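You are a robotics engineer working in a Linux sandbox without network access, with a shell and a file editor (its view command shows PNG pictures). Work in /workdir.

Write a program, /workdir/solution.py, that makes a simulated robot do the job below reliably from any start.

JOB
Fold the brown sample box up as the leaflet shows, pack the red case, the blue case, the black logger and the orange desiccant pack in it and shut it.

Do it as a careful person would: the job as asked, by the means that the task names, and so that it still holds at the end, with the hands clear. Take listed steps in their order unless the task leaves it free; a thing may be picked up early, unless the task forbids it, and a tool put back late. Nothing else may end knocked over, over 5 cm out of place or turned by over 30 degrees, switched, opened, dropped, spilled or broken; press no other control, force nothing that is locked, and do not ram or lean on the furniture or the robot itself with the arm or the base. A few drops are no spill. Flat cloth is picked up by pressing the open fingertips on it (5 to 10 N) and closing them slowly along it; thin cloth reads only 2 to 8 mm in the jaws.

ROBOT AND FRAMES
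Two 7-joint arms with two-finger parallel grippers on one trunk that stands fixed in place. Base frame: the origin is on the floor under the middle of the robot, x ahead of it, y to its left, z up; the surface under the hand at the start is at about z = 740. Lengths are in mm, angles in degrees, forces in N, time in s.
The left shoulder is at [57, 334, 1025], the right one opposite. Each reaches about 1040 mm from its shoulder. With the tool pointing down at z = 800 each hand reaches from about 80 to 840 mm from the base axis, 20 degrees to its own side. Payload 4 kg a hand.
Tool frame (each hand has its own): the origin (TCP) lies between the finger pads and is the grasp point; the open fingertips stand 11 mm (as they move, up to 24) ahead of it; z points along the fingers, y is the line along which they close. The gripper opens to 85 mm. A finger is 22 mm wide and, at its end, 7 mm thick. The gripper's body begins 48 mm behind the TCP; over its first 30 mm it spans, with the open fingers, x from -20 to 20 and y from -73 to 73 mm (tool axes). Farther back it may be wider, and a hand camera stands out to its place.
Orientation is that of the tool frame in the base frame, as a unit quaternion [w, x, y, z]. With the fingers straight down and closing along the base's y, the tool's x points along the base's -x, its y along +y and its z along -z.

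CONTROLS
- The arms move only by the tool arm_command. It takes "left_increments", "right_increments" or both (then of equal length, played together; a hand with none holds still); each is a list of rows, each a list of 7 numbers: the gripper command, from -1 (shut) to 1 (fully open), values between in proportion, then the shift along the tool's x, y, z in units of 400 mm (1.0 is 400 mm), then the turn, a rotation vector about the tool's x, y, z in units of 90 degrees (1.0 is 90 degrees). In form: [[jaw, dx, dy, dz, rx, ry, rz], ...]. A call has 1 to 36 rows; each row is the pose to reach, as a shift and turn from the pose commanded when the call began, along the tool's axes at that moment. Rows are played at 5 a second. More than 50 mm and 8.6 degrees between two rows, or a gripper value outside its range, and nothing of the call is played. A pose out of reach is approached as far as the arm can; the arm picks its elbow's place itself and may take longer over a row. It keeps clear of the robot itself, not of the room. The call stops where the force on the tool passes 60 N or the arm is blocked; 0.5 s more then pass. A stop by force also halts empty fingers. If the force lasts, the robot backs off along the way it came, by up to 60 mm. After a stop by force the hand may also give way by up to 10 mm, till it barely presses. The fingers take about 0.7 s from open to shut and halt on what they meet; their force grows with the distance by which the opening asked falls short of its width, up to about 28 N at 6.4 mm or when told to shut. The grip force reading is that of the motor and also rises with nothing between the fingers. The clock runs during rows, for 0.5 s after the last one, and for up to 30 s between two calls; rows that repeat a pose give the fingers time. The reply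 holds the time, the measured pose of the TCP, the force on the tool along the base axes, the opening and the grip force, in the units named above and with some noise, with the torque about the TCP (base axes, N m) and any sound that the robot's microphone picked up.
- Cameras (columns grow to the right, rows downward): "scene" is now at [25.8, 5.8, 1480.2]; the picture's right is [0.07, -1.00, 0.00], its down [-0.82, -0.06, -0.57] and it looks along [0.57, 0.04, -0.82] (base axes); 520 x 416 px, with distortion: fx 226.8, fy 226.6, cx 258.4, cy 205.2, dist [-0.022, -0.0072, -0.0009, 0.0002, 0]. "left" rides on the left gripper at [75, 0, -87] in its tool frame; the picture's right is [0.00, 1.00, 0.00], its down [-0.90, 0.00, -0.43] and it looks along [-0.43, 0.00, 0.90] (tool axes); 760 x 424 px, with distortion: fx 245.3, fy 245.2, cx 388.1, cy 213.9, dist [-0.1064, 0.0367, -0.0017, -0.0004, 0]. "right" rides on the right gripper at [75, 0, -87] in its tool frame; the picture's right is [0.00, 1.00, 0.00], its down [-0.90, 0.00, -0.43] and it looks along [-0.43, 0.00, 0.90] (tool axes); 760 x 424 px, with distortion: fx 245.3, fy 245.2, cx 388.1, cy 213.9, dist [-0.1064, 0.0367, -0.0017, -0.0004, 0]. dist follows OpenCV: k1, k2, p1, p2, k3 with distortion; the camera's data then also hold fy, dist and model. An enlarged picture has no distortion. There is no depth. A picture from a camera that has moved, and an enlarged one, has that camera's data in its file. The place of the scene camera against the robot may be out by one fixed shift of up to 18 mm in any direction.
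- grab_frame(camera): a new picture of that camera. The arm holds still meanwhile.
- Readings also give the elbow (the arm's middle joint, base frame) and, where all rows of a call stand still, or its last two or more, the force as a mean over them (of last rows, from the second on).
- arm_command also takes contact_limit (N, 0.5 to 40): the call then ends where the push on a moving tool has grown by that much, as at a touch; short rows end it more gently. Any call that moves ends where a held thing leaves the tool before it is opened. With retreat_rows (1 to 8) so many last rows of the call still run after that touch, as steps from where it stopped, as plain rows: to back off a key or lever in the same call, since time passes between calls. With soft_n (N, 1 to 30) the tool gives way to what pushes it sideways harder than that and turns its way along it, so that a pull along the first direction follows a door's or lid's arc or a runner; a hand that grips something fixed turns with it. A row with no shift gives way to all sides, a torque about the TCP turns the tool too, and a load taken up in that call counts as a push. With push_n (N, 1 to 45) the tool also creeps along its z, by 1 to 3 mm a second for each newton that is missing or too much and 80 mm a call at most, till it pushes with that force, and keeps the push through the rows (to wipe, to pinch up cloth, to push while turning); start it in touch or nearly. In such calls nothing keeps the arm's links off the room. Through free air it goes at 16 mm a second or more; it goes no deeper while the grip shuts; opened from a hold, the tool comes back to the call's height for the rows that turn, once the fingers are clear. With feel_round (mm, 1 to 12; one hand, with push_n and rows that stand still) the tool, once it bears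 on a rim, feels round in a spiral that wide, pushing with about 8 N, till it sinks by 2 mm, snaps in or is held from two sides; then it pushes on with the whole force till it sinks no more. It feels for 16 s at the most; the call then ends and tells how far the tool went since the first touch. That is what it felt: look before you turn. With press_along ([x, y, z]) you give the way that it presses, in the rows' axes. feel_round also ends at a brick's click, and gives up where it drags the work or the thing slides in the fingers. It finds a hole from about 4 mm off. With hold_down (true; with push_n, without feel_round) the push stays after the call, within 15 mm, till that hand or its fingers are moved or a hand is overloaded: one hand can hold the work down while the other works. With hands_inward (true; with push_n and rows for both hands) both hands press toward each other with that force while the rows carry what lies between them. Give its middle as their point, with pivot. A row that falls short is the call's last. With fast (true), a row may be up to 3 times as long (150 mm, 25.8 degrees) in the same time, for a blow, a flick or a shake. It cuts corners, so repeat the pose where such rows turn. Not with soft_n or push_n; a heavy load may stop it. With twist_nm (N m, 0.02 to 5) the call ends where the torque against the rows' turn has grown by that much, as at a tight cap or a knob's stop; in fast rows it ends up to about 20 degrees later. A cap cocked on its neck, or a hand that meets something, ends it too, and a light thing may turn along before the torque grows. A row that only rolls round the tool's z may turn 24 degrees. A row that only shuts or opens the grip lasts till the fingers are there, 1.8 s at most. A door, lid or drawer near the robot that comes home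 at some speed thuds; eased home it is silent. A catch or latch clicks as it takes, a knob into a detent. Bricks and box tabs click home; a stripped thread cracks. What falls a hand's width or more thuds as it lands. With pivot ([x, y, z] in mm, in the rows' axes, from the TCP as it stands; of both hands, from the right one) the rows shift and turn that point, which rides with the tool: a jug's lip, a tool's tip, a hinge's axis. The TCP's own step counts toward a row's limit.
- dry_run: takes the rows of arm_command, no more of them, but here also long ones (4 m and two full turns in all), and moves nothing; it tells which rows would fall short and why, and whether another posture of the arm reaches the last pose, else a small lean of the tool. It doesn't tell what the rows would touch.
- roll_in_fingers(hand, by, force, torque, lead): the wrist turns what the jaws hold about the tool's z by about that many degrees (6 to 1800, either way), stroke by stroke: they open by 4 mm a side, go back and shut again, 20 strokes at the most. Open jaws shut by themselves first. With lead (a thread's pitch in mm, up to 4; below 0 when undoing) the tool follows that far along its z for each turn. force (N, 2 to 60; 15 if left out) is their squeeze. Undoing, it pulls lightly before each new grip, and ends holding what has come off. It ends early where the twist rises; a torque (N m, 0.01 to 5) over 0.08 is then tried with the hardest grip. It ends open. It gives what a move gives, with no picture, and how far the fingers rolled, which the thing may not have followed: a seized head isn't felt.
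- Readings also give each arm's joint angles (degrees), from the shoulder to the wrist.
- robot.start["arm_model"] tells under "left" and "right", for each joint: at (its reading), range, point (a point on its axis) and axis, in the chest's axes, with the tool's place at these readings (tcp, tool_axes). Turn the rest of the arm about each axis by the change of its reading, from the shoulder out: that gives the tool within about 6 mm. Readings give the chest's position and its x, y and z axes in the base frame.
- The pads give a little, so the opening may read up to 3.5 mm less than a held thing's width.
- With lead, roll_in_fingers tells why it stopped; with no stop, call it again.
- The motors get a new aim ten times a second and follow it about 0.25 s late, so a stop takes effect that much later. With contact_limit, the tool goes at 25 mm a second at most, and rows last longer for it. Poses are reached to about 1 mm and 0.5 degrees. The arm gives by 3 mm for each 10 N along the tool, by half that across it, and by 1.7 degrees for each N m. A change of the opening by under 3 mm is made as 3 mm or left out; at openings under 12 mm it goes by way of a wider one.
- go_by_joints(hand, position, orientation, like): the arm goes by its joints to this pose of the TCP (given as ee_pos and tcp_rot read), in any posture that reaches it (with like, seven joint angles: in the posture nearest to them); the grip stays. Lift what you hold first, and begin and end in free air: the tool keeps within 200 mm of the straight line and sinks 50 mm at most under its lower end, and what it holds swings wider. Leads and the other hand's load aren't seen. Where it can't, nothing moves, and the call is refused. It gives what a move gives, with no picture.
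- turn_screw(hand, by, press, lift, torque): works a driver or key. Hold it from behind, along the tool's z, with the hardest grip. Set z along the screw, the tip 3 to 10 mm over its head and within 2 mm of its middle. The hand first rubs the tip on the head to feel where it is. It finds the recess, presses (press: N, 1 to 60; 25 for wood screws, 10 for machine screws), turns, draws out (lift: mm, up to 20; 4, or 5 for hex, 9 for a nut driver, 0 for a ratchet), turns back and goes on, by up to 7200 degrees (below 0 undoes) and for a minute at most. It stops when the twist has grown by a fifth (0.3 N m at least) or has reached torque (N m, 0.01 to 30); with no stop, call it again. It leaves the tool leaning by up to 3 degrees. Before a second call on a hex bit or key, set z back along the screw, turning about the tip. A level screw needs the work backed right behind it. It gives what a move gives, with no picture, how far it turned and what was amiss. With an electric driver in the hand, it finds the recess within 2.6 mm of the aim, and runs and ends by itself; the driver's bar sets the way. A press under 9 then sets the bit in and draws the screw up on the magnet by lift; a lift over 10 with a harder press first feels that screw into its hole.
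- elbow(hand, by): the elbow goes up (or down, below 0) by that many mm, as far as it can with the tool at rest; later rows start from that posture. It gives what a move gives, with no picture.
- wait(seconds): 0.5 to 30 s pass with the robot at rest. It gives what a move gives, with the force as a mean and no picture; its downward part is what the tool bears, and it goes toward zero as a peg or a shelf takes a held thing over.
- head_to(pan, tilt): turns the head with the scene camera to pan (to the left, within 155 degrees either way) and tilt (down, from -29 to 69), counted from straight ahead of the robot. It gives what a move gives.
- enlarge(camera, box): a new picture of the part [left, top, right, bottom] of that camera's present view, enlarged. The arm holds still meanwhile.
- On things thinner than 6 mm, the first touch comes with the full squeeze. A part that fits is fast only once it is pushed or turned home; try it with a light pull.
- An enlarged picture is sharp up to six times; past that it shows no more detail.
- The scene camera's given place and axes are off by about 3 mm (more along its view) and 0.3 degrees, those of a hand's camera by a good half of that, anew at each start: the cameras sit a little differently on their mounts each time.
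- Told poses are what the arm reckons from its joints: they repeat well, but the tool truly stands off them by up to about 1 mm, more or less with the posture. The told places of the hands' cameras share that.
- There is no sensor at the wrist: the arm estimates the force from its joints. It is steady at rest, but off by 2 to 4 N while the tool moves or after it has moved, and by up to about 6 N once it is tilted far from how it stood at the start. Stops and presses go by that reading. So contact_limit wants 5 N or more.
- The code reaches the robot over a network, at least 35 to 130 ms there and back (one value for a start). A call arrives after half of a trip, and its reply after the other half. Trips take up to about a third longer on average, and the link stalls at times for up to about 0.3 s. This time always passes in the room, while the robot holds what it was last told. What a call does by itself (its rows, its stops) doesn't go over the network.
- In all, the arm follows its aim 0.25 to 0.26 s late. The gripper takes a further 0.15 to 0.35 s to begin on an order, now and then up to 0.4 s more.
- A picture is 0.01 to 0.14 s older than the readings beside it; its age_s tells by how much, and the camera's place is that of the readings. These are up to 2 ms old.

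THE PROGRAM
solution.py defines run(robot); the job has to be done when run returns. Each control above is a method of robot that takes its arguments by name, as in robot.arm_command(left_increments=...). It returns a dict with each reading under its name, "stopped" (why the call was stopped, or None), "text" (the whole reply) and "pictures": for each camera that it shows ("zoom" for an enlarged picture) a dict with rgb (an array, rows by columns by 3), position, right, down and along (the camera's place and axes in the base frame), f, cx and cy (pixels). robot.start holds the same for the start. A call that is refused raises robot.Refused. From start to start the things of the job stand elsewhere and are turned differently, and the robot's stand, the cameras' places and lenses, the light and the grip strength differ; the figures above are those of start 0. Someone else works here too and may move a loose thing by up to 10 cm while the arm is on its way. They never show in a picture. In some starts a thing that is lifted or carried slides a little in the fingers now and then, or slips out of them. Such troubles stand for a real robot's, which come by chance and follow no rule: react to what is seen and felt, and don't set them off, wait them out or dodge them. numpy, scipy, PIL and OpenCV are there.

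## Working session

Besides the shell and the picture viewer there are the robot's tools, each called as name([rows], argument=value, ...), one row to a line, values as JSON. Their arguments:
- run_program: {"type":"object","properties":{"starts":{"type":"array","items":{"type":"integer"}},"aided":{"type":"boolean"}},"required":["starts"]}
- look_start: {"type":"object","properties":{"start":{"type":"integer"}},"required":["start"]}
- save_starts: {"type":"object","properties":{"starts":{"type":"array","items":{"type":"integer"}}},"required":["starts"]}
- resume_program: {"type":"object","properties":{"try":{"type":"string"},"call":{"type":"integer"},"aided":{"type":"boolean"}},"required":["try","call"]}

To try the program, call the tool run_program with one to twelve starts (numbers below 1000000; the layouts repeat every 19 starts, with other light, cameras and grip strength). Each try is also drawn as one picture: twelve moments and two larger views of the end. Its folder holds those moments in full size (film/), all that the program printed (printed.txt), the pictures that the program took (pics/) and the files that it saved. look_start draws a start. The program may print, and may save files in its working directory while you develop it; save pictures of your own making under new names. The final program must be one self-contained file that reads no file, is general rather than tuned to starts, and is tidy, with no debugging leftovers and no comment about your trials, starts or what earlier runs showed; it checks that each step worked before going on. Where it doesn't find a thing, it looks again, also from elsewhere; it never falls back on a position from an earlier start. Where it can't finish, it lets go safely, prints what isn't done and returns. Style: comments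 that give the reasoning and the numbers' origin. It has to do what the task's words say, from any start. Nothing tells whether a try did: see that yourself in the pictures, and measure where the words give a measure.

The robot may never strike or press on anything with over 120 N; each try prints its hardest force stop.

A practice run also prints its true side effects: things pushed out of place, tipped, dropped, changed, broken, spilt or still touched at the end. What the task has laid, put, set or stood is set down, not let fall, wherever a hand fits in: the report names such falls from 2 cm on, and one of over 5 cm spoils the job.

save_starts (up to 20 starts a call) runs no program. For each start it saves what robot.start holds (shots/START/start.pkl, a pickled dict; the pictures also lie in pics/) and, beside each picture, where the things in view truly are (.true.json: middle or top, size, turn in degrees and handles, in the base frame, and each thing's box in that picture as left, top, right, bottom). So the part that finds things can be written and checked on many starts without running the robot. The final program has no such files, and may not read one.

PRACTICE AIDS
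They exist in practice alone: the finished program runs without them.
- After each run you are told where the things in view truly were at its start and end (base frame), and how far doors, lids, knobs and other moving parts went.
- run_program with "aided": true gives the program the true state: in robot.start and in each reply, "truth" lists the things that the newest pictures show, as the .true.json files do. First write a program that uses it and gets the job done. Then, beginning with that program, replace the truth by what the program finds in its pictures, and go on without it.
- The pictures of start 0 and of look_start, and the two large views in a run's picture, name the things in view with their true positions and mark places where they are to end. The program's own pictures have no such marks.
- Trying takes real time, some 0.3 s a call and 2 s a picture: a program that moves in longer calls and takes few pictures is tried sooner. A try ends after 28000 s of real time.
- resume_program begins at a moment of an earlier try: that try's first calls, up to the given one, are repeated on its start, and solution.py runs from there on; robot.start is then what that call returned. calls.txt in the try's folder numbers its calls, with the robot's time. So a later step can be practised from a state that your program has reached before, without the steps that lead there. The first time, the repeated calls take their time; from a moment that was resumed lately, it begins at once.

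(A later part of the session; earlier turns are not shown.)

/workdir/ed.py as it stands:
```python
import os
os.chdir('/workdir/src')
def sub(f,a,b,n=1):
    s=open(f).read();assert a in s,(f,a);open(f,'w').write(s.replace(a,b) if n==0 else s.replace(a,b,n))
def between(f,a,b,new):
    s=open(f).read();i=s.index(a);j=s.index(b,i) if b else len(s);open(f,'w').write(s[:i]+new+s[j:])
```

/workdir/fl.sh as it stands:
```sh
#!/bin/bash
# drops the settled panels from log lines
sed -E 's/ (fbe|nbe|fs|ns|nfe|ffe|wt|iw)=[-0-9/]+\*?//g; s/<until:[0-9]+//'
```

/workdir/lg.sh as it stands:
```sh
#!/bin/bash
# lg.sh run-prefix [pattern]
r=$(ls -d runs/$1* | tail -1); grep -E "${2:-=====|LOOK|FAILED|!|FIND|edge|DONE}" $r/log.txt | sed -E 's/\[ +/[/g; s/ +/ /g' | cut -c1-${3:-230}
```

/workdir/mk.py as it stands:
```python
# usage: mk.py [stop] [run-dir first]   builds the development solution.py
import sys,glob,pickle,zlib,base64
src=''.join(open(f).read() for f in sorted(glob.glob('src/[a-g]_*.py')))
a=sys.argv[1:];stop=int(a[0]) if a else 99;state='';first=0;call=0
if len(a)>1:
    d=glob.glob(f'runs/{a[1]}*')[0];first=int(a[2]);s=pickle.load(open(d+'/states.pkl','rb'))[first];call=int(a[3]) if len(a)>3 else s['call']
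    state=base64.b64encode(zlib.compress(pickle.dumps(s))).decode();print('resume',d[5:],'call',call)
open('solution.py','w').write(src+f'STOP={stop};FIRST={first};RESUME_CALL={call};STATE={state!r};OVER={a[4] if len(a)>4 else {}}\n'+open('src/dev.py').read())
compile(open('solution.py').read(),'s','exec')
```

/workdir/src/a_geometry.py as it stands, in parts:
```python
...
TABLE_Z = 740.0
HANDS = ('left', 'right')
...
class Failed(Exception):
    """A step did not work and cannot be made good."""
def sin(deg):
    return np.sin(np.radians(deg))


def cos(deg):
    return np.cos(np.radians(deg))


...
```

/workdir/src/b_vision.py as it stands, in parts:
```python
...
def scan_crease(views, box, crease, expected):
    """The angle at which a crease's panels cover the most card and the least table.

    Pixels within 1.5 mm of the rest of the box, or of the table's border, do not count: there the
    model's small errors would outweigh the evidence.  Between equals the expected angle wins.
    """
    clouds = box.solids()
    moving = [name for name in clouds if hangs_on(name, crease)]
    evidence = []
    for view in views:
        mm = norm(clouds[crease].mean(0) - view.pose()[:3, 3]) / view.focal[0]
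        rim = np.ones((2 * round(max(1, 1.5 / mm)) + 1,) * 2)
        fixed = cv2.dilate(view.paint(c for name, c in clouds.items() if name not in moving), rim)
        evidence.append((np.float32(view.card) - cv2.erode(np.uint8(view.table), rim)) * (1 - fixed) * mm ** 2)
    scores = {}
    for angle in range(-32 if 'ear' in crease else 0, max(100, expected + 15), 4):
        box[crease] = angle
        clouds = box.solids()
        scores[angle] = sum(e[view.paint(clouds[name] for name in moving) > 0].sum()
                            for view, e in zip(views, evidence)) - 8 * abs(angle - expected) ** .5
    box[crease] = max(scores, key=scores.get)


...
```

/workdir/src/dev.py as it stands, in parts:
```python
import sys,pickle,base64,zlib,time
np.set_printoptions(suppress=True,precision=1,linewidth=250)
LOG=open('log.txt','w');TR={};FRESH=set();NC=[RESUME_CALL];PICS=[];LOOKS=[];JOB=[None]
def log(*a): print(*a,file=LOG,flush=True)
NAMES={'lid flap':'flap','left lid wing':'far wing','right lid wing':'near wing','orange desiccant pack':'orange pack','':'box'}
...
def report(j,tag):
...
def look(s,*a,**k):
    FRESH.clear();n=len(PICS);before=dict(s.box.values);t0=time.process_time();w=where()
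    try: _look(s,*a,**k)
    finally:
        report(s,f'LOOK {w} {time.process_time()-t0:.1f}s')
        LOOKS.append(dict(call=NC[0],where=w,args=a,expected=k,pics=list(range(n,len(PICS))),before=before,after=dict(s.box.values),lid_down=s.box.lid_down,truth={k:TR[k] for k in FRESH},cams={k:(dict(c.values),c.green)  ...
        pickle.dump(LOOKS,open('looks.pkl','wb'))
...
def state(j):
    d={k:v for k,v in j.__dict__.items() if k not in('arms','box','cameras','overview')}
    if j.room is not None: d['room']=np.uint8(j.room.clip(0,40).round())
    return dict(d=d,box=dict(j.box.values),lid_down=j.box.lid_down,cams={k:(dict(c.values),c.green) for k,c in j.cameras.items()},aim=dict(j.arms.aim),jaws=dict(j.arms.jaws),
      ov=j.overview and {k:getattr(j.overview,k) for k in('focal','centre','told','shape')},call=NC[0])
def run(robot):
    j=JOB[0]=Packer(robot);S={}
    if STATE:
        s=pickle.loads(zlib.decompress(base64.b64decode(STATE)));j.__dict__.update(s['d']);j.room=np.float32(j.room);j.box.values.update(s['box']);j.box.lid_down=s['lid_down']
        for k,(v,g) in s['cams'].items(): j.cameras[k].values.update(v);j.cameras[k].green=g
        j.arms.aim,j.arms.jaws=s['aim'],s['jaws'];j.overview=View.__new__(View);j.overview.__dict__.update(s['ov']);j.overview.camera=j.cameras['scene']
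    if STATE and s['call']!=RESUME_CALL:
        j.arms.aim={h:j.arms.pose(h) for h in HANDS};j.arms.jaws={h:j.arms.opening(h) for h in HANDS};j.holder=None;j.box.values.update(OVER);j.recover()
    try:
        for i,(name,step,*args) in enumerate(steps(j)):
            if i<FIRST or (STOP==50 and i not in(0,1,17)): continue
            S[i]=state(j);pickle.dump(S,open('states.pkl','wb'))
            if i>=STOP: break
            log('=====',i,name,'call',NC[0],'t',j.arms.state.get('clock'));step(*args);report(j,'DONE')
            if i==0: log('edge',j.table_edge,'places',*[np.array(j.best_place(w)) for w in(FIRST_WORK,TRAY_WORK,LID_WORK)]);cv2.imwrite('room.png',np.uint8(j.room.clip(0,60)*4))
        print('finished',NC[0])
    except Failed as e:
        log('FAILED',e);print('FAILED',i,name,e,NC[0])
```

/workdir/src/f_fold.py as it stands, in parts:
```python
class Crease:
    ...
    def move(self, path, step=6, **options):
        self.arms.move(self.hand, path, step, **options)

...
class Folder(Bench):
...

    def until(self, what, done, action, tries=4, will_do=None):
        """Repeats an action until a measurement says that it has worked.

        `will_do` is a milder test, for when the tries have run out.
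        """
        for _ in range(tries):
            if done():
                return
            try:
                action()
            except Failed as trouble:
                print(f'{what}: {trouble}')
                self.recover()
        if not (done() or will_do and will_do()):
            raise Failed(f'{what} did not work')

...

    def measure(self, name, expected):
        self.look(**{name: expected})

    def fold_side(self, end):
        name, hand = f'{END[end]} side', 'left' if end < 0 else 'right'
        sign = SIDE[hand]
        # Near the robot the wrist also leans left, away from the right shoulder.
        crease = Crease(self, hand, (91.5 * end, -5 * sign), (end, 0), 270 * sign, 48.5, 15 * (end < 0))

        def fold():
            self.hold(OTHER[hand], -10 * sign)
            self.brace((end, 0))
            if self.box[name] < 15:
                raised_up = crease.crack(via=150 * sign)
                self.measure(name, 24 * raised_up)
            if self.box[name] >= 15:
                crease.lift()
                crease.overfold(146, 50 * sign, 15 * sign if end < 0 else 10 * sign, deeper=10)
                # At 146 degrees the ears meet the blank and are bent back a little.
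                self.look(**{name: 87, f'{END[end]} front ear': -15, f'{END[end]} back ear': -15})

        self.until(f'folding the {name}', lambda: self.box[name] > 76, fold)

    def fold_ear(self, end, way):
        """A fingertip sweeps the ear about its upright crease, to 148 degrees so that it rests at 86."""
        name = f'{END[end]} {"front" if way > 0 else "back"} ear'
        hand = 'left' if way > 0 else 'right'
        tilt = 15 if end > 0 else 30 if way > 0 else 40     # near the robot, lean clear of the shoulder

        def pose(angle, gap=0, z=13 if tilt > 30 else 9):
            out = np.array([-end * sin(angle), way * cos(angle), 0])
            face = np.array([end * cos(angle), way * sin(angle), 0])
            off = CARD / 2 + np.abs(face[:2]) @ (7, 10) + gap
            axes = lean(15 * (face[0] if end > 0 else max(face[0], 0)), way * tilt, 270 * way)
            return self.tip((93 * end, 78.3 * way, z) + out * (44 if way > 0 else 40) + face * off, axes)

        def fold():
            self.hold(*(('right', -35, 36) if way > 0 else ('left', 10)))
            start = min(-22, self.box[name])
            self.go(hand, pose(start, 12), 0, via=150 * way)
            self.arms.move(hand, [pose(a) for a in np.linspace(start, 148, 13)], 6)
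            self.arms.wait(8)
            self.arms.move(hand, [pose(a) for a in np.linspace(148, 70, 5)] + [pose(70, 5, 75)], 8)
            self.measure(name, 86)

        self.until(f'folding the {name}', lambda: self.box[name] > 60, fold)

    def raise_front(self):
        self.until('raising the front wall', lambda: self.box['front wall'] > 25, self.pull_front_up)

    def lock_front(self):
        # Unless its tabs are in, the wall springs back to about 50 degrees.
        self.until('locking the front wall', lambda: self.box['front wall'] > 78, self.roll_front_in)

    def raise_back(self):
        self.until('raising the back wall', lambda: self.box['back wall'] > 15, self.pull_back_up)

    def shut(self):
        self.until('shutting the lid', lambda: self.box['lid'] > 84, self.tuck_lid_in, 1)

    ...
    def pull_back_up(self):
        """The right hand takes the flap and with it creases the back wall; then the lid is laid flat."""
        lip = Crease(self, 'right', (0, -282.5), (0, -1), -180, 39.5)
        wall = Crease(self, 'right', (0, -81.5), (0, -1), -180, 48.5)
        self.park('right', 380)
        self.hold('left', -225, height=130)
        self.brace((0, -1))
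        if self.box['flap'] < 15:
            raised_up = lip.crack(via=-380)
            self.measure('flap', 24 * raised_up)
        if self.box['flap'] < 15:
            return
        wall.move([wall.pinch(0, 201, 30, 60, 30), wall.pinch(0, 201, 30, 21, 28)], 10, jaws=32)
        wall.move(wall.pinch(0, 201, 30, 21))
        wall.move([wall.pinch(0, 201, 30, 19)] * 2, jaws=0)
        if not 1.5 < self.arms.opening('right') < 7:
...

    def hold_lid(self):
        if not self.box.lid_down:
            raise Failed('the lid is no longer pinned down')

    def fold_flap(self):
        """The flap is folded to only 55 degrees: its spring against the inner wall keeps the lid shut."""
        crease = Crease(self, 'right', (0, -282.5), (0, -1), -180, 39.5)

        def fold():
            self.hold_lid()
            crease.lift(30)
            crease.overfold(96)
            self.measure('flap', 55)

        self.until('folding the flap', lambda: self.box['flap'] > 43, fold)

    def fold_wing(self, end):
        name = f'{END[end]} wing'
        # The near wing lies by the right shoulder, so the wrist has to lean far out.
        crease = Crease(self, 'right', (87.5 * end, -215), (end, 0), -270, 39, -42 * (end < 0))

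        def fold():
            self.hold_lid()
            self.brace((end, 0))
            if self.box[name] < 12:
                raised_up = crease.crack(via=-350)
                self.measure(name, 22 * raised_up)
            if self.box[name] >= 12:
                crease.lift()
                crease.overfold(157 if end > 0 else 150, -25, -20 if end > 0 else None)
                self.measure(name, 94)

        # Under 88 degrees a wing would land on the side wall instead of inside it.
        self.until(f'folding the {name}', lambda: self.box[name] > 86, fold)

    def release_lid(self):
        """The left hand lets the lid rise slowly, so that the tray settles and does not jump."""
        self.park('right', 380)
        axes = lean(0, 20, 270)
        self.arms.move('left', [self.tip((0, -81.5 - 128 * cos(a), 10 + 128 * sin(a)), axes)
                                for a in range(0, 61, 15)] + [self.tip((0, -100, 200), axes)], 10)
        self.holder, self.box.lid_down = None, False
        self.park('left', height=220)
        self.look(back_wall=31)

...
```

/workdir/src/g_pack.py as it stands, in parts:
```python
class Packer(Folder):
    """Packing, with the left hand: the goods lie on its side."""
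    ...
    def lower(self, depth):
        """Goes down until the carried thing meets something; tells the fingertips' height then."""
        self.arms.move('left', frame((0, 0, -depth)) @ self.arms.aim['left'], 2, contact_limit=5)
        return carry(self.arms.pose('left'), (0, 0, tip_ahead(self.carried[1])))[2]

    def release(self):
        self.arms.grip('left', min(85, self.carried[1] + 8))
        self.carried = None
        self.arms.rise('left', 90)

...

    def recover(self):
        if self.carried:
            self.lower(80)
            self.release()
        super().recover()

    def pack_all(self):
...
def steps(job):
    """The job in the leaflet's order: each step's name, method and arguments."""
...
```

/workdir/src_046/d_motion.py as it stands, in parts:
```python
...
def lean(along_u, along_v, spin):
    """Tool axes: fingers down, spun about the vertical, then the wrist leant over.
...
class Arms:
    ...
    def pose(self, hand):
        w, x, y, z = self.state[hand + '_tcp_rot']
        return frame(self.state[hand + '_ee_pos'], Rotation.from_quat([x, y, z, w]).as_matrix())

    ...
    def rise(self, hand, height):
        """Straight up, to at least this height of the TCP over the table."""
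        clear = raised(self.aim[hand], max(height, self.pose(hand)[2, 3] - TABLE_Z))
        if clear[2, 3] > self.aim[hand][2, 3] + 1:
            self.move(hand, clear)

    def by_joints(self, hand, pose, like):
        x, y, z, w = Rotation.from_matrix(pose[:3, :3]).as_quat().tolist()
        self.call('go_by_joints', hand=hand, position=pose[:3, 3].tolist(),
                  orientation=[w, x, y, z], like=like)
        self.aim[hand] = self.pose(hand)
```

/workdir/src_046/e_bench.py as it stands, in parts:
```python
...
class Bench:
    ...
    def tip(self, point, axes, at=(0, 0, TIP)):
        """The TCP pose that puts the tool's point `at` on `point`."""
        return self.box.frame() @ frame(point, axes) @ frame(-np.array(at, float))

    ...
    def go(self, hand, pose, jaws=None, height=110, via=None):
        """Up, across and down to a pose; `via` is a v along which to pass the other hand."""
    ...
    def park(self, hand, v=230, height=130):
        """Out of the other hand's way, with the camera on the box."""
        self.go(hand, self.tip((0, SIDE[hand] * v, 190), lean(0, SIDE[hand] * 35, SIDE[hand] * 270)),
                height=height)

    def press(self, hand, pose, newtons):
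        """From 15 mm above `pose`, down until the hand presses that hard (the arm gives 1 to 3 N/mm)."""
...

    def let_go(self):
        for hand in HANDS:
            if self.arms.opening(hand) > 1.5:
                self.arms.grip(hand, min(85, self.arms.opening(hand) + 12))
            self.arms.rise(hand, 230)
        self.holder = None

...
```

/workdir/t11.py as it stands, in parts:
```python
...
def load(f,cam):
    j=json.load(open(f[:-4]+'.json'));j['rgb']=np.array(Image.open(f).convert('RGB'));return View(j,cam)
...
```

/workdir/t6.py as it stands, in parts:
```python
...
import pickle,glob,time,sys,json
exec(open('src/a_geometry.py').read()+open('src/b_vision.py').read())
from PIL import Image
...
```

```bash
cd /workdir && sed -i "s/if k not in('arms','box','cameras','overview')/if k not in('arms','box','cameras','overview','seen')/" src/dev.py; sed -E 's/\[ +/[/g; s/ +/ /g; s/\|.*//' runs/051_start5/log.txt | cut -c1-130 | grep -E "FIND.*logger|take:|MOVED.*logger| !.*left the" | grep -v "None" | tail -22 | head -18; for s in 5 6 9 17; do sed -n '/===== 2 /,/===== 3 /p' runs/045_start$s/log.txt | grep -E "overfold|DONE" | sed -E 's/\[ +/[/g; s/ +/ /g' | cut -c1-170; done
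```

```text
 MOVED 502 black logger [599.0, 215.0, 755.0] -75.0 -> [615.0, 220.0, 763.0] -81.0 90
502 take:1399<put_in:1652 L[192.7 298. 7.8] e[0.4 0.2 -0.4] F[1.8 -1.1 1.8] w23 
 MOVED 503 black logger [615.0, 220.0, 763.0] -81.0 -> [603.0, 218.0, 763.0] -88.0 90
503 take:1401<put_in:1652 L[192.8 298. 7.8] e[0.5 0.2 -0.4] F[1.7 -1.2 1.7] w48 
 MOVED 504 black logger [603.0, 218.0, 763.0] -88.0 -> [597.0, 217.0, 763.0] -92.0 90
514 FIND fallen black logger [598.4 218.4 88.2 17. 34. ] true [597.0, 217.0, 763.0] -92.0 tilt 90
517 FIND fallen black logger [597.4 219.4 88.5 17. 34. ] true [597.0, 217.0, 763.0] -92.0 tilt 90
518 go:785<take:1394 L[140.8 304. 53.8] e[0.7 0.7 -0.4] F[1.8 0.6 2.9] w31 
519 take:1395<put_in:1461 L[140.3 303.4 8.1] e[0.2 0.1 -1.1] F[0.7 -0.7 2.8] w31 
520 take:1399<put_in:1461 L[140.4 303.6 9.2] e[0.3 0.3 -0. ] F[0.5 -0.7 3.1] w17 
 ! 524 ['stopped in row 6 (left hand): the held thing left the tool; the commanded pose is now the measured one']
 MOVED 525 black logger [411.0, 153.0, 751.0] -124.0 -> [415.0, 150.0, 748.0] -124.0 0
535 FIND thing black logger [414.1 151.6 56. 34. 17. ] true [415.0, 150.0, 748.0] -124.0 tilt 0
538 FIND thing black logger [414.5 151.3 56. 34. 17. ] true [415.0, 150.0, 748.0] -124.0 tilt 0
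539 go:785<take:1394 L[-45.3 241.8 33.6] e[0.2 -0.2 -0.6] F[1.3 -0.2 1.6] w48 
540 take:1395<put_in:1461 L[-45.5 241.8 6.6] e[-0. -0.2 0.4] F[2. 1.3 2.2] w48 
541 take:1399<put_in:1461 L[-45.5 241.8 6.6] e[-0. -0.2 0.4] F[1.6 1.2 2.2] w34 
554 FIND thing black logger [428.7 -120.9 2. 34. 17. ] true [429.0, -121.0, 751.0] -178.0 tilt 0
95 overfold:965<fold:1026 L[-66.4 44.2 28.8] e[-3.2 -0.6 4.7] F[-6.5 -0. 12.5] w0 hF[4. -2. 29.] | nbe=-9 nfe=-9 ns=140
96 overfold:967<fold:1026 L[-63.2 44.2 24.3] e[1.1 -0.7 10.2] F[-3.9 2.5 20.6] w0 hF[4. -2. 29.] | nbe=-28 nfe=-28 ns=147
98 overfold:969<fold:1026 L[-129.1 45.3 67.4] e[-0.7 0.4 0.1] F[-0. -1.7 2.2] w0 hF[3. -2. 29.] | nbe=-32 nfe=-32 ns=92
101 DONE at [479.2 -74.8 -2. ] ERR[0.2 0.2 0. ] n227 r0.43 ns=92/92 nfe=-32/-32 nbe=-33/-32
75 overfold:965<fold:1026 L[-67.8 45. 27.8] e[-4.5 0.2 3.7] F[-8.5 3.1 8.7] w0 hF[6. -3. 26.] | nbe=-8 nfe=-8 ns=140
76 overfold:967<fold:1026 L[-64.9 44.9 24.3] e[-0.3 0.2 10.2] F[-5.9 5.2 17.2] w0 hF[6. -3. 26.] | nbe=-26 nfe=-26 ns=146
78 overfold:969<fold:1026 L[-128.8 45.2 66.7] e[-0.4 0.5 -0.6] F[-0.9 0.5 -1.4] w0 hF[6. -3. 26.] | nbe=-33 nfe=-33 ns=92
81 DONE at [386.9 -218.7 1.5] ERR[0.9 0.3 -0.5] n222 r0.30 ns=92/92 nfe=-33/-33 nbe=-32/-33
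79 overfold:965<fold:1026 L[-65.6 43.5 29.2] e[-2.5 -1.3 5.1] F[-6.2 0.9 9.8] w0 hF[5. -0. 25.] | nbe=-9 nfe=-9 ns=140
80 overfold:967<fold:1026 L[-62.8 43.8 25.2] e[1.6 -0.9 11. ] F[-4.3 3. 19.8] w0 hF[5. -0. 25.] | nbe=-27 nfe=-27 ns=147
82 overfold:969<fold:1026 L[-128.6 44.1 66.9] e[-0.3 -0.7 -0.4] F[0.3 -0.4 -1.1] w0 hF[4. -0. 25.] | nbe=-30 nfe=-30 ns=85
85 DONE at [422.7 -194.6 -1.3] ERR[0.7 -0.6 -0.3] n202 r0.49 ns=85/85 nfe=-30/-30 nbe=-29/-30
62 overfold:965<fold:1026 L[-67.5 44. 27.8] e[-4.2 -0.8 3.7] F[-8. 2.7 8.1] w0 hF[7. 1. 24.] | nbe=-9 nfe=-9 ns=140
63 overfold:967<fold:1026 L[-64.7 44.1 24.1] e[-0.1 -0.6 10. ] F[-6. 5. 15.4] w0 hF[7. 1. 24.] | nbe=-27 nfe=-27 ns=147
65 overfold:969<fold:1026 L[-128.6 45.2 66.7] e[-0.2 0.4 -0.6] F[1.2 0.5 -1.4] w0 hF[6. 0. 25.] | nbe=-33 nfe=-33 ns=92
68 DONE at [407.1 -210.4 -0.3] ERR[0.1 -0.4 -0.3] n199 r0.29 ns=91/92 nfe=-32/-33 nbe=-31/-33
```

```bash
cd /workdir && python3 - <<'E'
from ed import *
sub('b_vision.py',"range(-32 if 'ear'","range(-44 if 'ear'")
between('f_fold.py','    def until(','    def measure(','''    def until(self, what, done, action, tries=4, will_do=None, creases=()):
        """Repeats an action until a measurement says that it has worked.

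        `will_do` is a milder test, for when the tries have run out; `creases` are those that a
        broken-off action may have left at any angle.
        """
        for _ in range(tries):
            if done():
                return
            try:
                action()
            except Failed as trouble:
                print(f'{what}: {trouble}')
                self.recover(creases)
        if not (done() or will_do and will_do()):
            raise Failed(f'{what} did not work')

    def bend(self, crease, angle, action, also=(), least=None, tries=4):
        """Works at a crease until it is seen to rest beyond `angle`, or in the end beyond `least`."""
        self.until(f'folding the {crease}', lambda: self.box[crease] > angle, action, tries,
                   lambda: self.box[crease] > (least or angle), [crease, *also])

    def recover(self, creases=()):
        self.let_go()
        self.box.lid_down = False
        if self.room is not None:       # the box has been found
            for hand in HANDS:
                self.park(hand, height=230)
            self.look(**{name: self.box[name] for name in creases})

''')
sub('f_fold.py',"self.until(f'folding the {name}', lambda: self.box[name] > 76, fold)","self.bend(name, 76, fold, least=70)")
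sub('f_fold.py',"self.until(f'folding the {name}', lambda: self.box[name] > 60, fold)","self.bend(name, 60, fold)")
sub('f_fold.py',"self.until('raising the front wall', lambda: self.box['front wall'] > 25, self.pull_front_up)","self.bend('front wall', 25, self.pull_front_up, ['inner wall'])")
sub('f_fold.py',"self.until('locking the front wall', lambda: self.box['front wall'] > 78, self.roll_front_in)","self.bend('front wall', 78, self.roll_front_in, ['wall top', 'inner wall'])")
sub('f_fold.py',"self.until('raising the back wall', lambda: self.box['back wall'] > 15, self.pull_back_up)","self.bend('back wall', 15, self.pull_back_up, ['flap'])")
sub('f_fold.py',"self.until('shutting the lid', lambda: self.box['lid'] > 84, self.tuck_lid_in, 1)","# Unless its flap is tucked in, the lid springs back to about 55 degrees.\n        self.bend('lid', 83, self.tuck_lid_in, ['back wall', 'flap'], tries=2)")
sub('f_fold.py',"self.until('folding the flap', lambda: self.box['flap'] > 43, fold)","self.bend('flap', 43, fold, least=35)")
sub('f_fold.py',"""        # Under 88 degrees a wing would land on the side wall instead of inside it.
        self.until(f'folding the {name}', lambda: self.box[name] > 86, fold)""","""        # Under 88 degrees a wing would land on the side wall; the pictures may read it 7 too low.
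        self.bend(name, 86, fold, least=78, tries=3)""")
between('f_fold.py','    def hold_lid(','    def fold_flap(','''    def lid_arc(self):
        """The left fingertip's way from the pinned lid up to where it is clear of the free one."""
        return [self.tip((0, -81.5 - 128 * cos(a), 10 + 128 * sin(a)), lean(0, 20, 270)) for a in range(0, 61, 15)]

    def hold_lid(self):
        """Pins the lid down again, if a mishap has let it up."""
        if not self.box.lid_down:
            self.park('right', 380)
            self.go('left', self.lid_arc()[-1], 0, 220)
            self.arms.move('left', self.lid_arc()[::-1], 10)
            self.press('left', self.tip((0, -210, 0), lean(0, 20, 270)), 27)
            self.holder, self.box.lid_down = ('left', -210), True
            self.look(back_wall=32)

''')
between('f_fold.py',"        self.park('right', 380)\n        axes = lean(0, 20, 270)\n        self.arms.move('left', [self.tip((0, -81.5 - 128","        self.holder, self.box.lid_down = None, False","""        self.park('right', 380)
        if self.box.lid_down:
            self.arms.move('left', self.lid_arc() + [self.tip((0, -100, 200), lean(0, 20, 270))], 10)
""")
sub('g_pack.py','''    def recover(self):
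        if self.carried:
            self.lower(80)
            self.release()
        super().recover()
''','''    def let_go(self):
        if self.carried:
            self.lower(80)
            self.release()
        super().let_go()
''')
open('h_run.py','w').write('''def attempt(job, name, method, *arguments):
    """Does one step, a second time if need be; tells whether it is done."""
    for again in (False, True):
        try:
            if again:
                job.recover()
            method(*arguments)
            return True
        except Failed as trouble:
            print(f'Could not {name}: {trouble}.')
    return False


def run(robot):
    job = Packer(robot)
    todo = steps(job)
    while todo and attempt(job, *todo[0]):
        todo.pop(0)
    if not todo:
        print('The box is folded, packed and shut.')
        return
    try:
        job.let_go()
    except Failed as trouble:
        print(f'Could not lift the hands clear: {trouble}.')
    print('Not done: ' + '; '.join(name for name, *_ in todo) + '.')
''')
sub('dev.py',"step(*args);report(j,'DONE')","ok=attempt(j,name,step,*args);report(j,'DONE')\n            if not ok: raise Failed('gave up')")
sub('../mk.py',"[a-g]_*.py","[a-h]_*.py")
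sub('dev.py',"import sys,pickle","\n\nimport sys,pickle")
sub('dev.py',"def log(*a)","_print=print\ndef print(*a,**k):\n    _print(*a,**k)\n    if not k: _print('PRINT',NC[0],*a,file=LOG,flush=True)\ndef log(*a)")
E
python3 - <<'E'
import pickle
S=pickle.load(open('/workdir/runs/045_start9/states.pkl','rb'));print({k:v['call'] for k,v in S.items()})
E
python3 mk.py 17 045_start9 14 320
```

```text
{0: 0, 1: 19, 2: 54, 3: 85, 4: 103, 5: 133, 6: 141, 7: 150, 8: 168, 9: 176, 10: 201, 11: 231, 12: 248, 13: 304, 14: 312, 15: 335, 16: 358, 17: 366, 18: 476}
resume 045_start9 call 320
```

resume_program(try="045_start9", call=320, aided=true)

```text
start 9: the program crashed; ended at 571 s after 1 calls; force stops 0; side effects: box left dust is still touched; picture: runs/052_start9/film.png
truly, at the start (base frame, mm): brown sample box middle [458.0, -215.0, 741.0], turned 169.0 degrees; red case middle [601.0, 157.0, 755.0], turned -106.0 degrees; brown sample box inside top [458.0, -217.0, 743.0], turned 169.0 degrees; blue case middle [669.0, 133.0, 755.0], turned -113.0 degrees; black logger middle [737.0, 109.0, 754.0], turned -107.0 degrees; orange desiccant pack middle [805.0, 85.0, 755.0], turned -111.0 degrees; manifold y valve middle [632.0, 379.0, 785.0], turned 90.0 degrees; manifold y valve middle [632.0, 451.0, 785.0], turned 90.0 degrees; brown sample box back wall middle [439.0, -319.0, 741.0], turned to -0.0 degrees (shut 90.0, open 0.0); manifold y valve middle [732.0, 379.0, 785.0], turned 90.0 degrees; brown sample box left back ear middle [552.0, -340.0, 741.0], turned to 0.0 degrees (shut 90.0, open 0.0); goods board middle [703.0, 121.0, 743.0], turned -109.0 degrees; brown sample box left side middle [572.0, -237.0, 741.0], turned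 to 0.0 degrees (shut 90.0, open 0.0); brown sample box right back ear middle [325.0, -297.0, 741.0], turned to 0.0 degrees (shut 90.0, open 0.0); brown sample box lid middle [420.0, -418.0, 741.0], turned to 0.0 degrees (shut 90.0, open 0.0); brown sample box right side middle [345.0, -194.0, 741.0], turned to 0.0 degrees (shut 90.0, open 0.0)
truly, at the end (base frame, mm): brown sample box middle [418.0, -153.0, 782.0], turned 178.0 degrees; red case middle [601.0, 157.0, 755.0], turned -106.0 degrees; brown sample box inside top [418.0, -155.0, 782.0], turned 178.0 degrees; blue case middle [669.0, 133.0, 755.0], turned -113.0 degrees; black logger middle [737.0, 109.0, 754.0], turned -107.0 degrees; orange desiccant pack middle [805.0, 85.0, 755.0], turned -111.0 degrees; brown sample box left lid wing middle [516.0, -356.0, 745.0], turned to 0.1 degrees (shut 90.0, open 0.0); brown sample box lid middle [411.0, -349.0, 745.0], turned to 2.9 degrees (shut 90.0, open 0.0); brown sample box left back ear middle [480.0, -238.0, 763.0], turned to 84.2 degrees (shut 90.0, open 0.0); brown sample box lid flap middle [407.0, -437.0, 763.0], turned to 51.2 degrees (shut 90.0, open 0.0); brown sample box back wall middle [414.0, -249.0, 742.0], turned to 28.5 degrees (shut 90.0, open 0.0); brown sample box right back ear middle [350.0, -233.0, 764.0], turned to 84.8 degrees (shut 90.0, open 0.0); brown sample box right lid wing middle [305.0, -348.0, 745.0], turned to 0.3 degrees (shut 90.0, open 0.0); brown sample box left side middle [509.0, -168.0, 803.0], turned to 89.7 degrees (shut 90.0, open 0.0); brown sample box right side middle [326.0, -162.0, 803.0], turned to 89.7 degrees (shut 90.0, open 0.0); brown sample box wall top middle [420.0, -108.0, 862.0], turned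 to 93.1 degrees (shut 90.0, open 0.0)
truly, parts that move: brown sample box back wall turns from 90 (shut) to 0 (open) degrees: -0 at the start, -1.2 to 74.2 on the way, 28.5 at the end; brown sample box left back ear turns from 90 (shut) to 0 (open) degrees: 0 at the start, -27.9 to 144.3 on the way, 84.2 at the end; brown sample box left side turns from 90 (shut) to 0 (open) degrees: 0 at the start, 0 to 146.7 on the way, 89.7 at the end; brown sample box right back ear turns from 90 (shut) to 0 (open) degrees: 0 at the start, -57.4 to 144.9 on the way, 84.8 at the end; brown sample box lid turns from 90 (shut) to 0 (open) degrees: 0 at the start, -0.3 to 20.9 on the way, 2.9 at the end; brown sample box right side turns from 90 (shut) to 0 (open) degrees: 0 at the start, 0 to 154.3 on the way, 89.7 at the end; brown sample box front wall turns from 90 (shut) to 0 (open) degrees: -0 at the start, -0.2 to 90.7 on the way, 89.4 at the end; brown sample box left lid wing turns from 90 (shut) to 0 (open) degrees: 0 at the start, 0 to 0.9 on the way, 0.1 at the end
Traceback (most recent call last):
  File "solution.py", line 1685, in run
    j.arms.aim={h:j.arms.pose(h) for h in HANDS};j.arms.jaws={h:j.arms.opening(h) for h in HANDS};j.holder=None;j.box.values.update(OVER);j.recover()
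                                                                                                                                          ~~~~~~~~~^^
  File "solution.py", line 1058, in recover
    self.let_go()
    ~~~~~~~~~~~^^
  File "solution.py", line 1525, in let_go
    super().let_go()
    ~~~~~~~~~~~~~~^^
  File "solution.py", line 844, in let_go
    self.arms.rise(hand, 230)
    ~~~~~~~~~~~~~~^^^^^^^^^^^
  File "solution.py", line 635, in rise
    self.move(hand, clear)
    ~~~~~~~~~^^^^^^^^^^^^^
  File "solution.py", line 1634, in move
    try: return _move(s,hand,*a,**k)
                ~~~~~^^^^^^^^^^^^^^^
  File "solution.py", line 614, in move
    raise Failed(f'the {hand} hand was stopped: {stopped}')
<run_path>.Failed: the left hand was stopped: out of reach
```

```bash
cd /workdir && ./lg.sh 052 "=====|LOOK|FAILED|PRINT|hold_lid|DONE" 200 | ./fl.sh
```

```text
(no output)
```

```bash
cd /workdir && python3 - <<'E'
from ed import *
sub('d_motion.py','''        if clear[2, 3] > self.aim[hand][2, 3] + 1:
            self.move(hand, clear)
''','''        try:
            if clear[2, 3] > self.aim[hand][2, 3] + 1:
                self.move(hand, clear)
        except Failed:
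            if self.pose(hand)[2, 3] < TABLE_Z + 100:       # above the walls, a stretched arm may fall short
                raise
''')
E
python3 mk.py 17 045_start9 14 320
```

```text
resume 045_start9 call 320
```

resume_program(try="045_start9", call=320, aided=true)

```text
start 9: the program ran to its end; ended at 733 s after 89 calls; force stops 0; side effects: none; picture: runs/053_start9/film.png
truly, at the start (base frame, mm): brown sample box middle [458.0, -215.0, 741.0], turned 169.0 degrees; red case middle [601.0, 157.0, 755.0], turned -106.0 degrees; brown sample box inside top [458.0, -217.0, 743.0], turned 169.0 degrees; blue case middle [669.0, 133.0, 755.0], turned -113.0 degrees; black logger middle [737.0, 109.0, 754.0], turned -107.0 degrees; orange desiccant pack middle [805.0, 85.0, 755.0], turned -111.0 degrees; manifold y valve middle [632.0, 379.0, 785.0], turned 90.0 degrees; manifold y valve middle [632.0, 451.0, 785.0], turned 90.0 degrees; brown sample box back wall middle [439.0, -319.0, 741.0], turned to -0.0 degrees (shut 90.0, open 0.0); manifold y valve middle [732.0, 379.0, 785.0], turned 90.0 degrees; brown sample box left back ear middle [552.0, -340.0, 741.0], turned to 0.0 degrees (shut 90.0, open 0.0); goods board middle [703.0, 121.0, 743.0], turned -109.0 degrees; brown sample box left side middle [572.0, -237.0, 741.0], turned to 0.0 degrees (shut 90.0, open 0.0); brown sample box right back ear middle [325.0, -297.0, 741.0], turned to 0.0 degrees (shut 90.0, open 0.0); brown sample box lid middle [420.0, -418.0, 741.0], turned to 0.0 degrees (shut 90.0, open 0.0); brown sample box right side middle [345.0, -194.0, 741.0], turned to 0.0 degrees (shut 90.0, open 0.0)
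truly, at the end (base frame, mm): brown sample box middle [421.0, -140.0, 741.0], turned 177.0 degrees; red case middle [601.0, 157.0, 755.0], turned -106.0 degrees; brown sample box inside top [421.0, -142.0, 743.0], turned 177.0 degrees; blue case middle [669.0, 133.0, 755.0], turned -113.0 degrees; black logger middle [737.0, 109.0, 754.0], turned -107.0 degrees; orange desiccant pack middle [805.0, 85.0, 755.0], turned -111.0 degrees; brown sample box lid flap middle [407.0, -392.0, 870.0], turned to 51.0 degrees (shut 90.0, open 0.0); brown sample box wall top middle [425.0, -62.0, 789.0], turned to 92.8 degrees (shut 90.0, open 0.0); brown sample box front wall middle [425.0, -58.0, 766.0], turned to 89.4 degrees (shut 90.0, open 0.0); brown sample box inner wall middle [425.0, -65.0, 766.0], turned to 86.4 degrees (shut 90.0, open 0.0); brown sample box lid middle [411.0, -327.0, 807.0], turned to 4.9 degrees (shut 90.0, open 0.0); brown sample box right front ear middle [363.0, -58.0, 766.0], turned to 89.6 degrees (shut 90.0, open 0.0); brown sample box right lid wing middle [326.0, -315.0, 824.0], turned to 94.5 degrees (shut 90.0, open 0.0); brown sample box left lid wing middle [497.0, -324.0, 824.0], turned to 94.4 degrees (shut 90.0, open 0.0); brown sample box left side middle [512.0, -145.0, 766.0], turned to 89.5 degrees (shut 90.0, open 0.0); brown sample box right side middle [329.0, -135.0, 766.0], turned to 89.6 degrees (shut 90.0, open 0.0)
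truly, parts that move: brown sample box back wall turns from 90 (shut) to 0 (open) degrees: -0 at the start, -0 to 31 on the way, 29 at the end; brown sample box left back ear turns from 90 (shut) to 0 (open) degrees: 0 at the start, 0 to 84.3 on the way, 84.1 at the end; brown sample box left side turns from 90 (shut) to 0 (open) degrees: 0 at the start, 0 to 89.7 on the way, 89.5 at the end; brown sample box right back ear turns from 90 (shut) to 0 (open) degrees: 0 at the start, 0 to 84.9 on the way, 84.7 at the end; brown sample box lid turns from 90 (shut) to 0 (open) degrees: 0 at the start, 0 to 6.4 on the way, 4.9 at the end; brown sample box right side turns from 90 (shut) to 0 (open) degrees: 0 at the start, 0 to 89.7 on the way, 89.6 at the end; brown sample box left lid wing turns from 90 (shut) to 0 (open) degrees: 0.9 at the start, 0 to 158.9 on the way, 94.4 at the end; brown sample box lid flap turns from 90 (shut) to 0 (open) degrees: 51.3 at the start, 51 to 51.3 on the way, 51 at the end
finished 409
```

```bash
cd /workdir && ./lg.sh 053 "=====|LOOK|FAILED|PRINT|hold_lid|DONE|let_go" 200 | ./fl.sh
```

```text
321 let_go:848<let_go:1529 L[2.2 -203.1 121.9] e[0. 0. 0.] F[1.3 0.8 -1.4] w0 | bw=28 flap=51 fw=89 lid=3
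322 let_go:847<let_go:1529 R[107. -215.7 3. ] e[-7.8 -0.6 -1.1] F[-0.8 -0.6 3.3] w35 | bw=28 flap=51 fw=89 lid=3
323 let_go:848<let_go:1529 R[111.2 -216.2 204.5] e[-3.7 -1.1 -2.2] F[-0.4 0.2 -1. ] w34 | bw=31 flap=51 fw=89 lid=6
330 LOOK recover:1067<run:1689 0.5s at [418.3 -141.6 -4.2] ERR[-0.7 -2.6 -0.2] n365 r0.41 fw=87/89 bw=36/31 lid=0/6* flap=54/51
===== 14 fold the lid's far wing call 330 t 581.7
332 go:783<hold_lid:1233 L[-18.8 221.1 200.1] e[-0.7 0.1 -0.3] F[0.6 -2.1 -0.1] w0 | flap=51 fw=89 lid=6
333 go:789<hold_lid:1233 L[0.1 -146. 122.2] e[0.2 -0.4 1.3] F[1.2 -1.4 2.2] w0 | bw=31 flap=51 lid=6
335 hold_lid:1234<fold:1257 L[-0. -210.1 10.2] e[0. -0.5 0.1] F[1. 0.3 1.6] w0 | bw=30 flap=51 lid=4
336 press:801<hold_lid:1235 L[-0.1 -210.2 14.9] e[-0.1 -0. -0.2] F[0.8 -0.5 0.7] w0 | bw=30 flap=51 lid=4
337 press:805<hold_lid:1235 L[0.6 -211.2 6.2] e[0.6 -1. 10.1] F[0.6 4.8 13.2] w0 | bw=30 flap=51 lid=4
338 press:805<hold_lid:1235 L[1. -212.2 5.9] e[0.9 -1.9 21.5] F[-2.9 10.5 26.2] w0 | bw=30 flap=51 lid=4
341 LOOK hold_lid:1237<fold:1257 0.8s at [420.2 -143. -4.1] ERR[1.2 -1.9 -0.1] n258 r0.30 fw=87/89 bw=34/30 lid=0/4 flap=52/51
357 LOOK measure:1070<fold:1261 0.8s at [420.2 -142.8 -4.2] ERR[1.2 -1.7 -0.2] n227 r0.30 fw=87/89 bw=34/30 lid=0/4 flap=54/51 fw=
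365 LOOK measure:1070<fold:1265 0.8s at [420.5 -142.9 -4.2] ERR[0.6 -1. -0.2] n232 r0.27 fw=87/89 bw=34/30 lid=0/4 flap=52/51 fw=8
365 DONE at [420.5 -142.9 -4.2] ERR[0.6 -1. -0.2] n232 r0.27 fw=87/89 bw=34/30 lid=0/4 flap=52/51 fw=88/94*
===== 15 fold the lid's near wing call 365 t 645.4
381 LOOK measure:1070<fold:1261 0.8s at [421.2 -141.7 -3.7] ERR[0.5 -0.6 -0.7] n200 r0.22 fw=88/89 bw=34/30 lid=0/4 flap=50/51 fw=
394 LOOK measure:1070<fold:1261 0.9s at [421.6 -141.4 -3.4] ERR[0.9 -1.3 -0.4] n211 r0.23 fw=88/89 bw=34/30 lid=0/4 flap=49/51 nw=18/20 fbe=
402 LOOK measure:1070<fold:1265 0.9s at [421.8 -141.8 -3.4] ERR[1.1 -1.7 -0.4] n267 r0.24 fw=88/89 bw=34/30 lid=0/4 flap=50/51 nw=95/94 fbe=
402 DONE at [421.8 -141.8 -3.4] ERR[1.1 -1.7 -0.4] n267 r0.24 fw=88/89 bw=34/30 lid=0/4 flap=50/51 nw=95/94 fw=89/94
===== 16 let the lid up call 402 t 719.1
409 LOOK release_lid:1277<attempt:1578 0.9s at [420.8 -142.4 -3.5] ERR[-0.2 -2.4 -0.5] n346 r0.35 fw=86/89 bw=33/29 lid=0/5 flap=54/51 nw=95/94 
409 DONE at [420.8 -142.4 -3.5] ERR[-0.2 -2.4 -0.5] n346 r0.35 fw=86/89 bw=33/29 lid=0/5 flap=54/51 nw=95/94 fw=97/94
PRINT 409 finished 409
```

```bash
cd /workdir && sed -n '/===== 10 /,/===== 11 /p' runs/045_start9/log.txt | sed -E 's/\[ +/[/g; s/ +/ /g; s/ (fbe|nbe|fs|ns)=[-0-9/]+//g; s/<until:[0-9]+//' | cut -c1-150 | tail -22 | head -17
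```

```text
208 roll_front_in:1115 L[0.5 68.9 34.3] e[0.3 -0.6 9.6] F[-1.9 2.6 14. ] w30 hF[-1. -3. 27.] | ffe=91 fw=91 iw=114 nfe=91 wt=14
209 roll_front_in:1115 L[0.7 71.1 31.2] e[0.5 -1.2 11.1] F[-1.3 2.1 16.9] w26 hF[-1. -3. 27.] | ffe=90 fw=90 iw=119 nfe=90 wt=19
210 roll_front_in:1115 L[0.8 73.8 28.9] e[0.6 -2.1 11.6] F[-1.3 1.4 18.6] w21 hF[-1. -3. 27.] | ffe=90 fw=90 iw=122 nfe=90 wt=27
211 roll_front_in:1115 L[0.8 75.7 26.2] e[0.4 -2.2 10.9] F[0. -1.9 14.4] w17 hF[-1. -3. 27.] | ffe=90 fw=90 iw=126 nfe=90 wt=34
212 roll_front_in:1119 R[65.6 77.6 75.5] e[0.4 -0.4 0.6] F[-1.2 -1.4 -1.2] w0 | ffe=90 fw=90 iw=122 nfe=90 wt=49
214 LOOK roll_front_in:1121 0.5s at [418.4 -191.2 -0.9] ERR[-0.6 -1.2 0.1] n186 r0.31 fw=90/90 wt=53/49 iw=120/122 nfe=85/90 ffe=84/90*
215 press:751<roll_front_in:1122 R[65.9 78.2 67.8] e[0.9 0.1 0.8] F[-0.6 -0.7 0.9] w0 | ffe=90 fw=90 iw=122 nfe=90 wt=50
216 press:755<roll_front_in:1122 R[66.1 78.8 55.2] e[1.1 0.5 10.8] F[-3.7 -2.2 18.7] w0 | ffe=90 fw=90 iw=121 nfe=90 wt=53
 ! 217 ['heard: click, click', 'stopped in row 3 (left hand): the held thing left the tool; the commanded pose is now the measured one']
 ! 218 ['stopped in row 1 (left hand): the held thing left the tool; the commanded pose is now the measured one']
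219 press:755<roll_front_in:1122 R[67. 79.2 50.9] e[2.1 0.9 18.6] F[-4.3 -5.5 35.7] w0 | ffe=90 fw=90 iw=87 nfe=90 wt=94
220 press:755<roll_front_in:1122 R[67.1 79.3 50.7] e[2.2 0.9 20.4] F[-5. -5.8 39.6] w0 | ffe=90 fw=90 iw=86 nfe=90 wt=95
221 roll_front_in:1123 R[65.2 78.8 74.4] e[0.2 0.8 -0.6] F[-1.4 -1.4 -1.5] w0 | ffe=90 fw=89 iw=86 nfe=90 wt=93
222 roll_front_in:1124 L[0.7 78.3 14.9] e[0.6 0.3 -0.1] F[-0. 0.6 -0.6] w30 | ffe=90 fw=89 iw=86 nfe=90 wt=93
223 roll_front_in:1125 L[0.7 78.4 75.4] e[0.6 0.4 0.4] F[0.6 0.1 -0.1] w30 | ffe=90 fw=89 iw=86 nfe=90 wt=93
224 go:733<park:746 R[65.3 78.1 110.2] e[0.4 0.1 -0.3] F[-1.2 -0.4 -1. ] w0 | ffe=90 fw=89 iw=86 nfe=90 wt=93
225 go:739<park:746 R[-0.4 -229.7 190. ] e[-0.4 0.3 -0.1] F[-0.6 -0.1 -1.3] w0 | ffe=90 fw=89 iw=86 nfe=90 wt=93
```

```bash
cd /workdir && sed -i "s/j.box.values.update(OVER);j.recover()/j.box.values.update(OVER);j.recover(list(OVER))/" src/dev.py && python3 mk.py 11 045_start9 10 215 "{'front wall':90,'wall top':52,'inner wall':120}"
```

```text
resume 045_start9 call 215
```

resume_program(try="045_start9", call=215, aided=true)

```text
start 9: the program ran to its end; ended at 520 s after 75 calls; force stops 0; side effects: none; picture: runs/054_start9/film.png
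truly, at the start (base frame, mm): brown sample box middle [458.0, -215.0, 741.0], turned 169.0 degrees; red case middle [601.0, 157.0, 755.0], turned -106.0 degrees; brown sample box inside top [458.0, -217.0, 743.0], turned 169.0 degrees; blue case middle [669.0, 133.0, 755.0], turned -113.0 degrees; black logger middle [737.0, 109.0, 754.0], turned -107.0 degrees; orange desiccant pack middle [805.0, 85.0, 755.0], turned -111.0 degrees; manifold y valve middle [632.0, 379.0, 785.0], turned 90.0 degrees; manifold y valve middle [632.0, 451.0, 785.0], turned 90.0 degrees; brown sample box back wall middle [439.0, -319.0, 741.0], turned to -0.0 degrees (shut 90.0, open 0.0); manifold y valve middle [732.0, 379.0, 785.0], turned 90.0 degrees; brown sample box left back ear middle [552.0, -340.0, 741.0], turned to 0.0 degrees (shut 90.0, open 0.0); goods board middle [703.0, 121.0, 743.0], turned -109.0 degrees; brown sample box left side middle [572.0, -237.0, 741.0], turned to 0.0 degrees (shut 90.0, open 0.0); brown sample box right back ear middle [325.0, -297.0, 741.0], turned to 0.0 degrees (shut 90.0, open 0.0); brown sample box lid middle [420.0, -418.0, 741.0], turned to 0.0 degrees (shut 90.0, open 0.0); brown sample box right side middle [345.0, -194.0, 741.0], turned to 0.0 degrees (shut 90.0, open 0.0)
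truly, at the end (base frame, mm): brown sample box middle [429.0, -153.0, 742.0], turned -45.0 degrees; red case middle [596.0, 162.0, 755.0], turned -115.0 degrees; brown sample box inside top [430.0, -152.0, 743.0], turned -45.0 degrees; blue case middle [660.0, 144.0, 755.0], turned -128.0 degrees; black logger middle [737.0, 119.0, 754.0], turned -120.0 degrees; orange desiccant pack middle [805.0, 85.0, 755.0], turned -111.0 degrees; goods board middle [703.0, 121.0, 743.0], turned -109.0 degrees; manifold y valve middle [732.0, 379.0, 785.0], turned 90.0 degrees; manifold y valve middle [632.0, 379.0, 785.0], turned 90.0 degrees; brown sample box lid flap middle [643.0, 60.0, 748.0], turned to 0.4 degrees (shut 90.0, open 0.0); manifold y valve middle [732.0, 451.0, 785.0], turned 90.0 degrees; manifold y valve middle [632.0, 451.0, 785.0], turned 90.0 degrees; valve board middle [685.0, 415.0, 751.0], turned -90.0 degrees; brown sample box left lid wing middle [503.0, 69.0, 745.0], turned to 0.5 degrees (shut 90.0, open 0.0); brown sample box lid middle [575.0, -8.0, 745.0], turned to 1.1 degrees (shut 90.0, open 0.0); brown sample box right lid wing middle [651.0, -81.0, 745.0], turned to 0.0 degrees (shut 90.0, open 0.0)
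truly, parts that move: brown sample box back wall turns from 90 (shut) to 0 (open) degrees: -0 at the start, -1.7 to 1.8 on the way, 0.4 at the end; brown sample box left back ear turns from 90 (shut) to 0 (open) degrees: 0 at the start, -27.9 to 144.3 on the way, 84 at the end; brown sample box left side turns from 90 (shut) to 0 (open) degrees: 0 at the start, 0 to 146.7 on the way, 86.1 at the end; brown sample box right back ear turns from 90 (shut) to 0 (open) degrees: 0 at the start, -57.4 to 144.9 on the way, 84.6 at the end; brown sample box lid turns from 90 (shut) to 0 (open) degrees: 0 at the start, -0.7 to 1.1 on the way, 1.1 at the end; brown sample box right side turns from 90 (shut) to 0 (open) degrees: 0 at the start, 0 to 154.3 on the way, 90 at the end; brown sample box front wall turns from 90 (shut) to 0 (open) degrees: -0 at the start, -0.2 to 90.7 on the way, 50.9 at the end; brown sample box left lid wing turns from 90 (shut) to 0 (open) degrees: 0 at the start, 0 to 0.5 on the way, 0.5 at the end
folding the front wall: the box cannot be made out
Could not roll the inner wall in and lock it: the box cannot be made out.
Could not roll the inner wall in and lock it: the left hand was stopped: out of reach.
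FAILED 10 roll the inner wall in and lock it gave up 290
```

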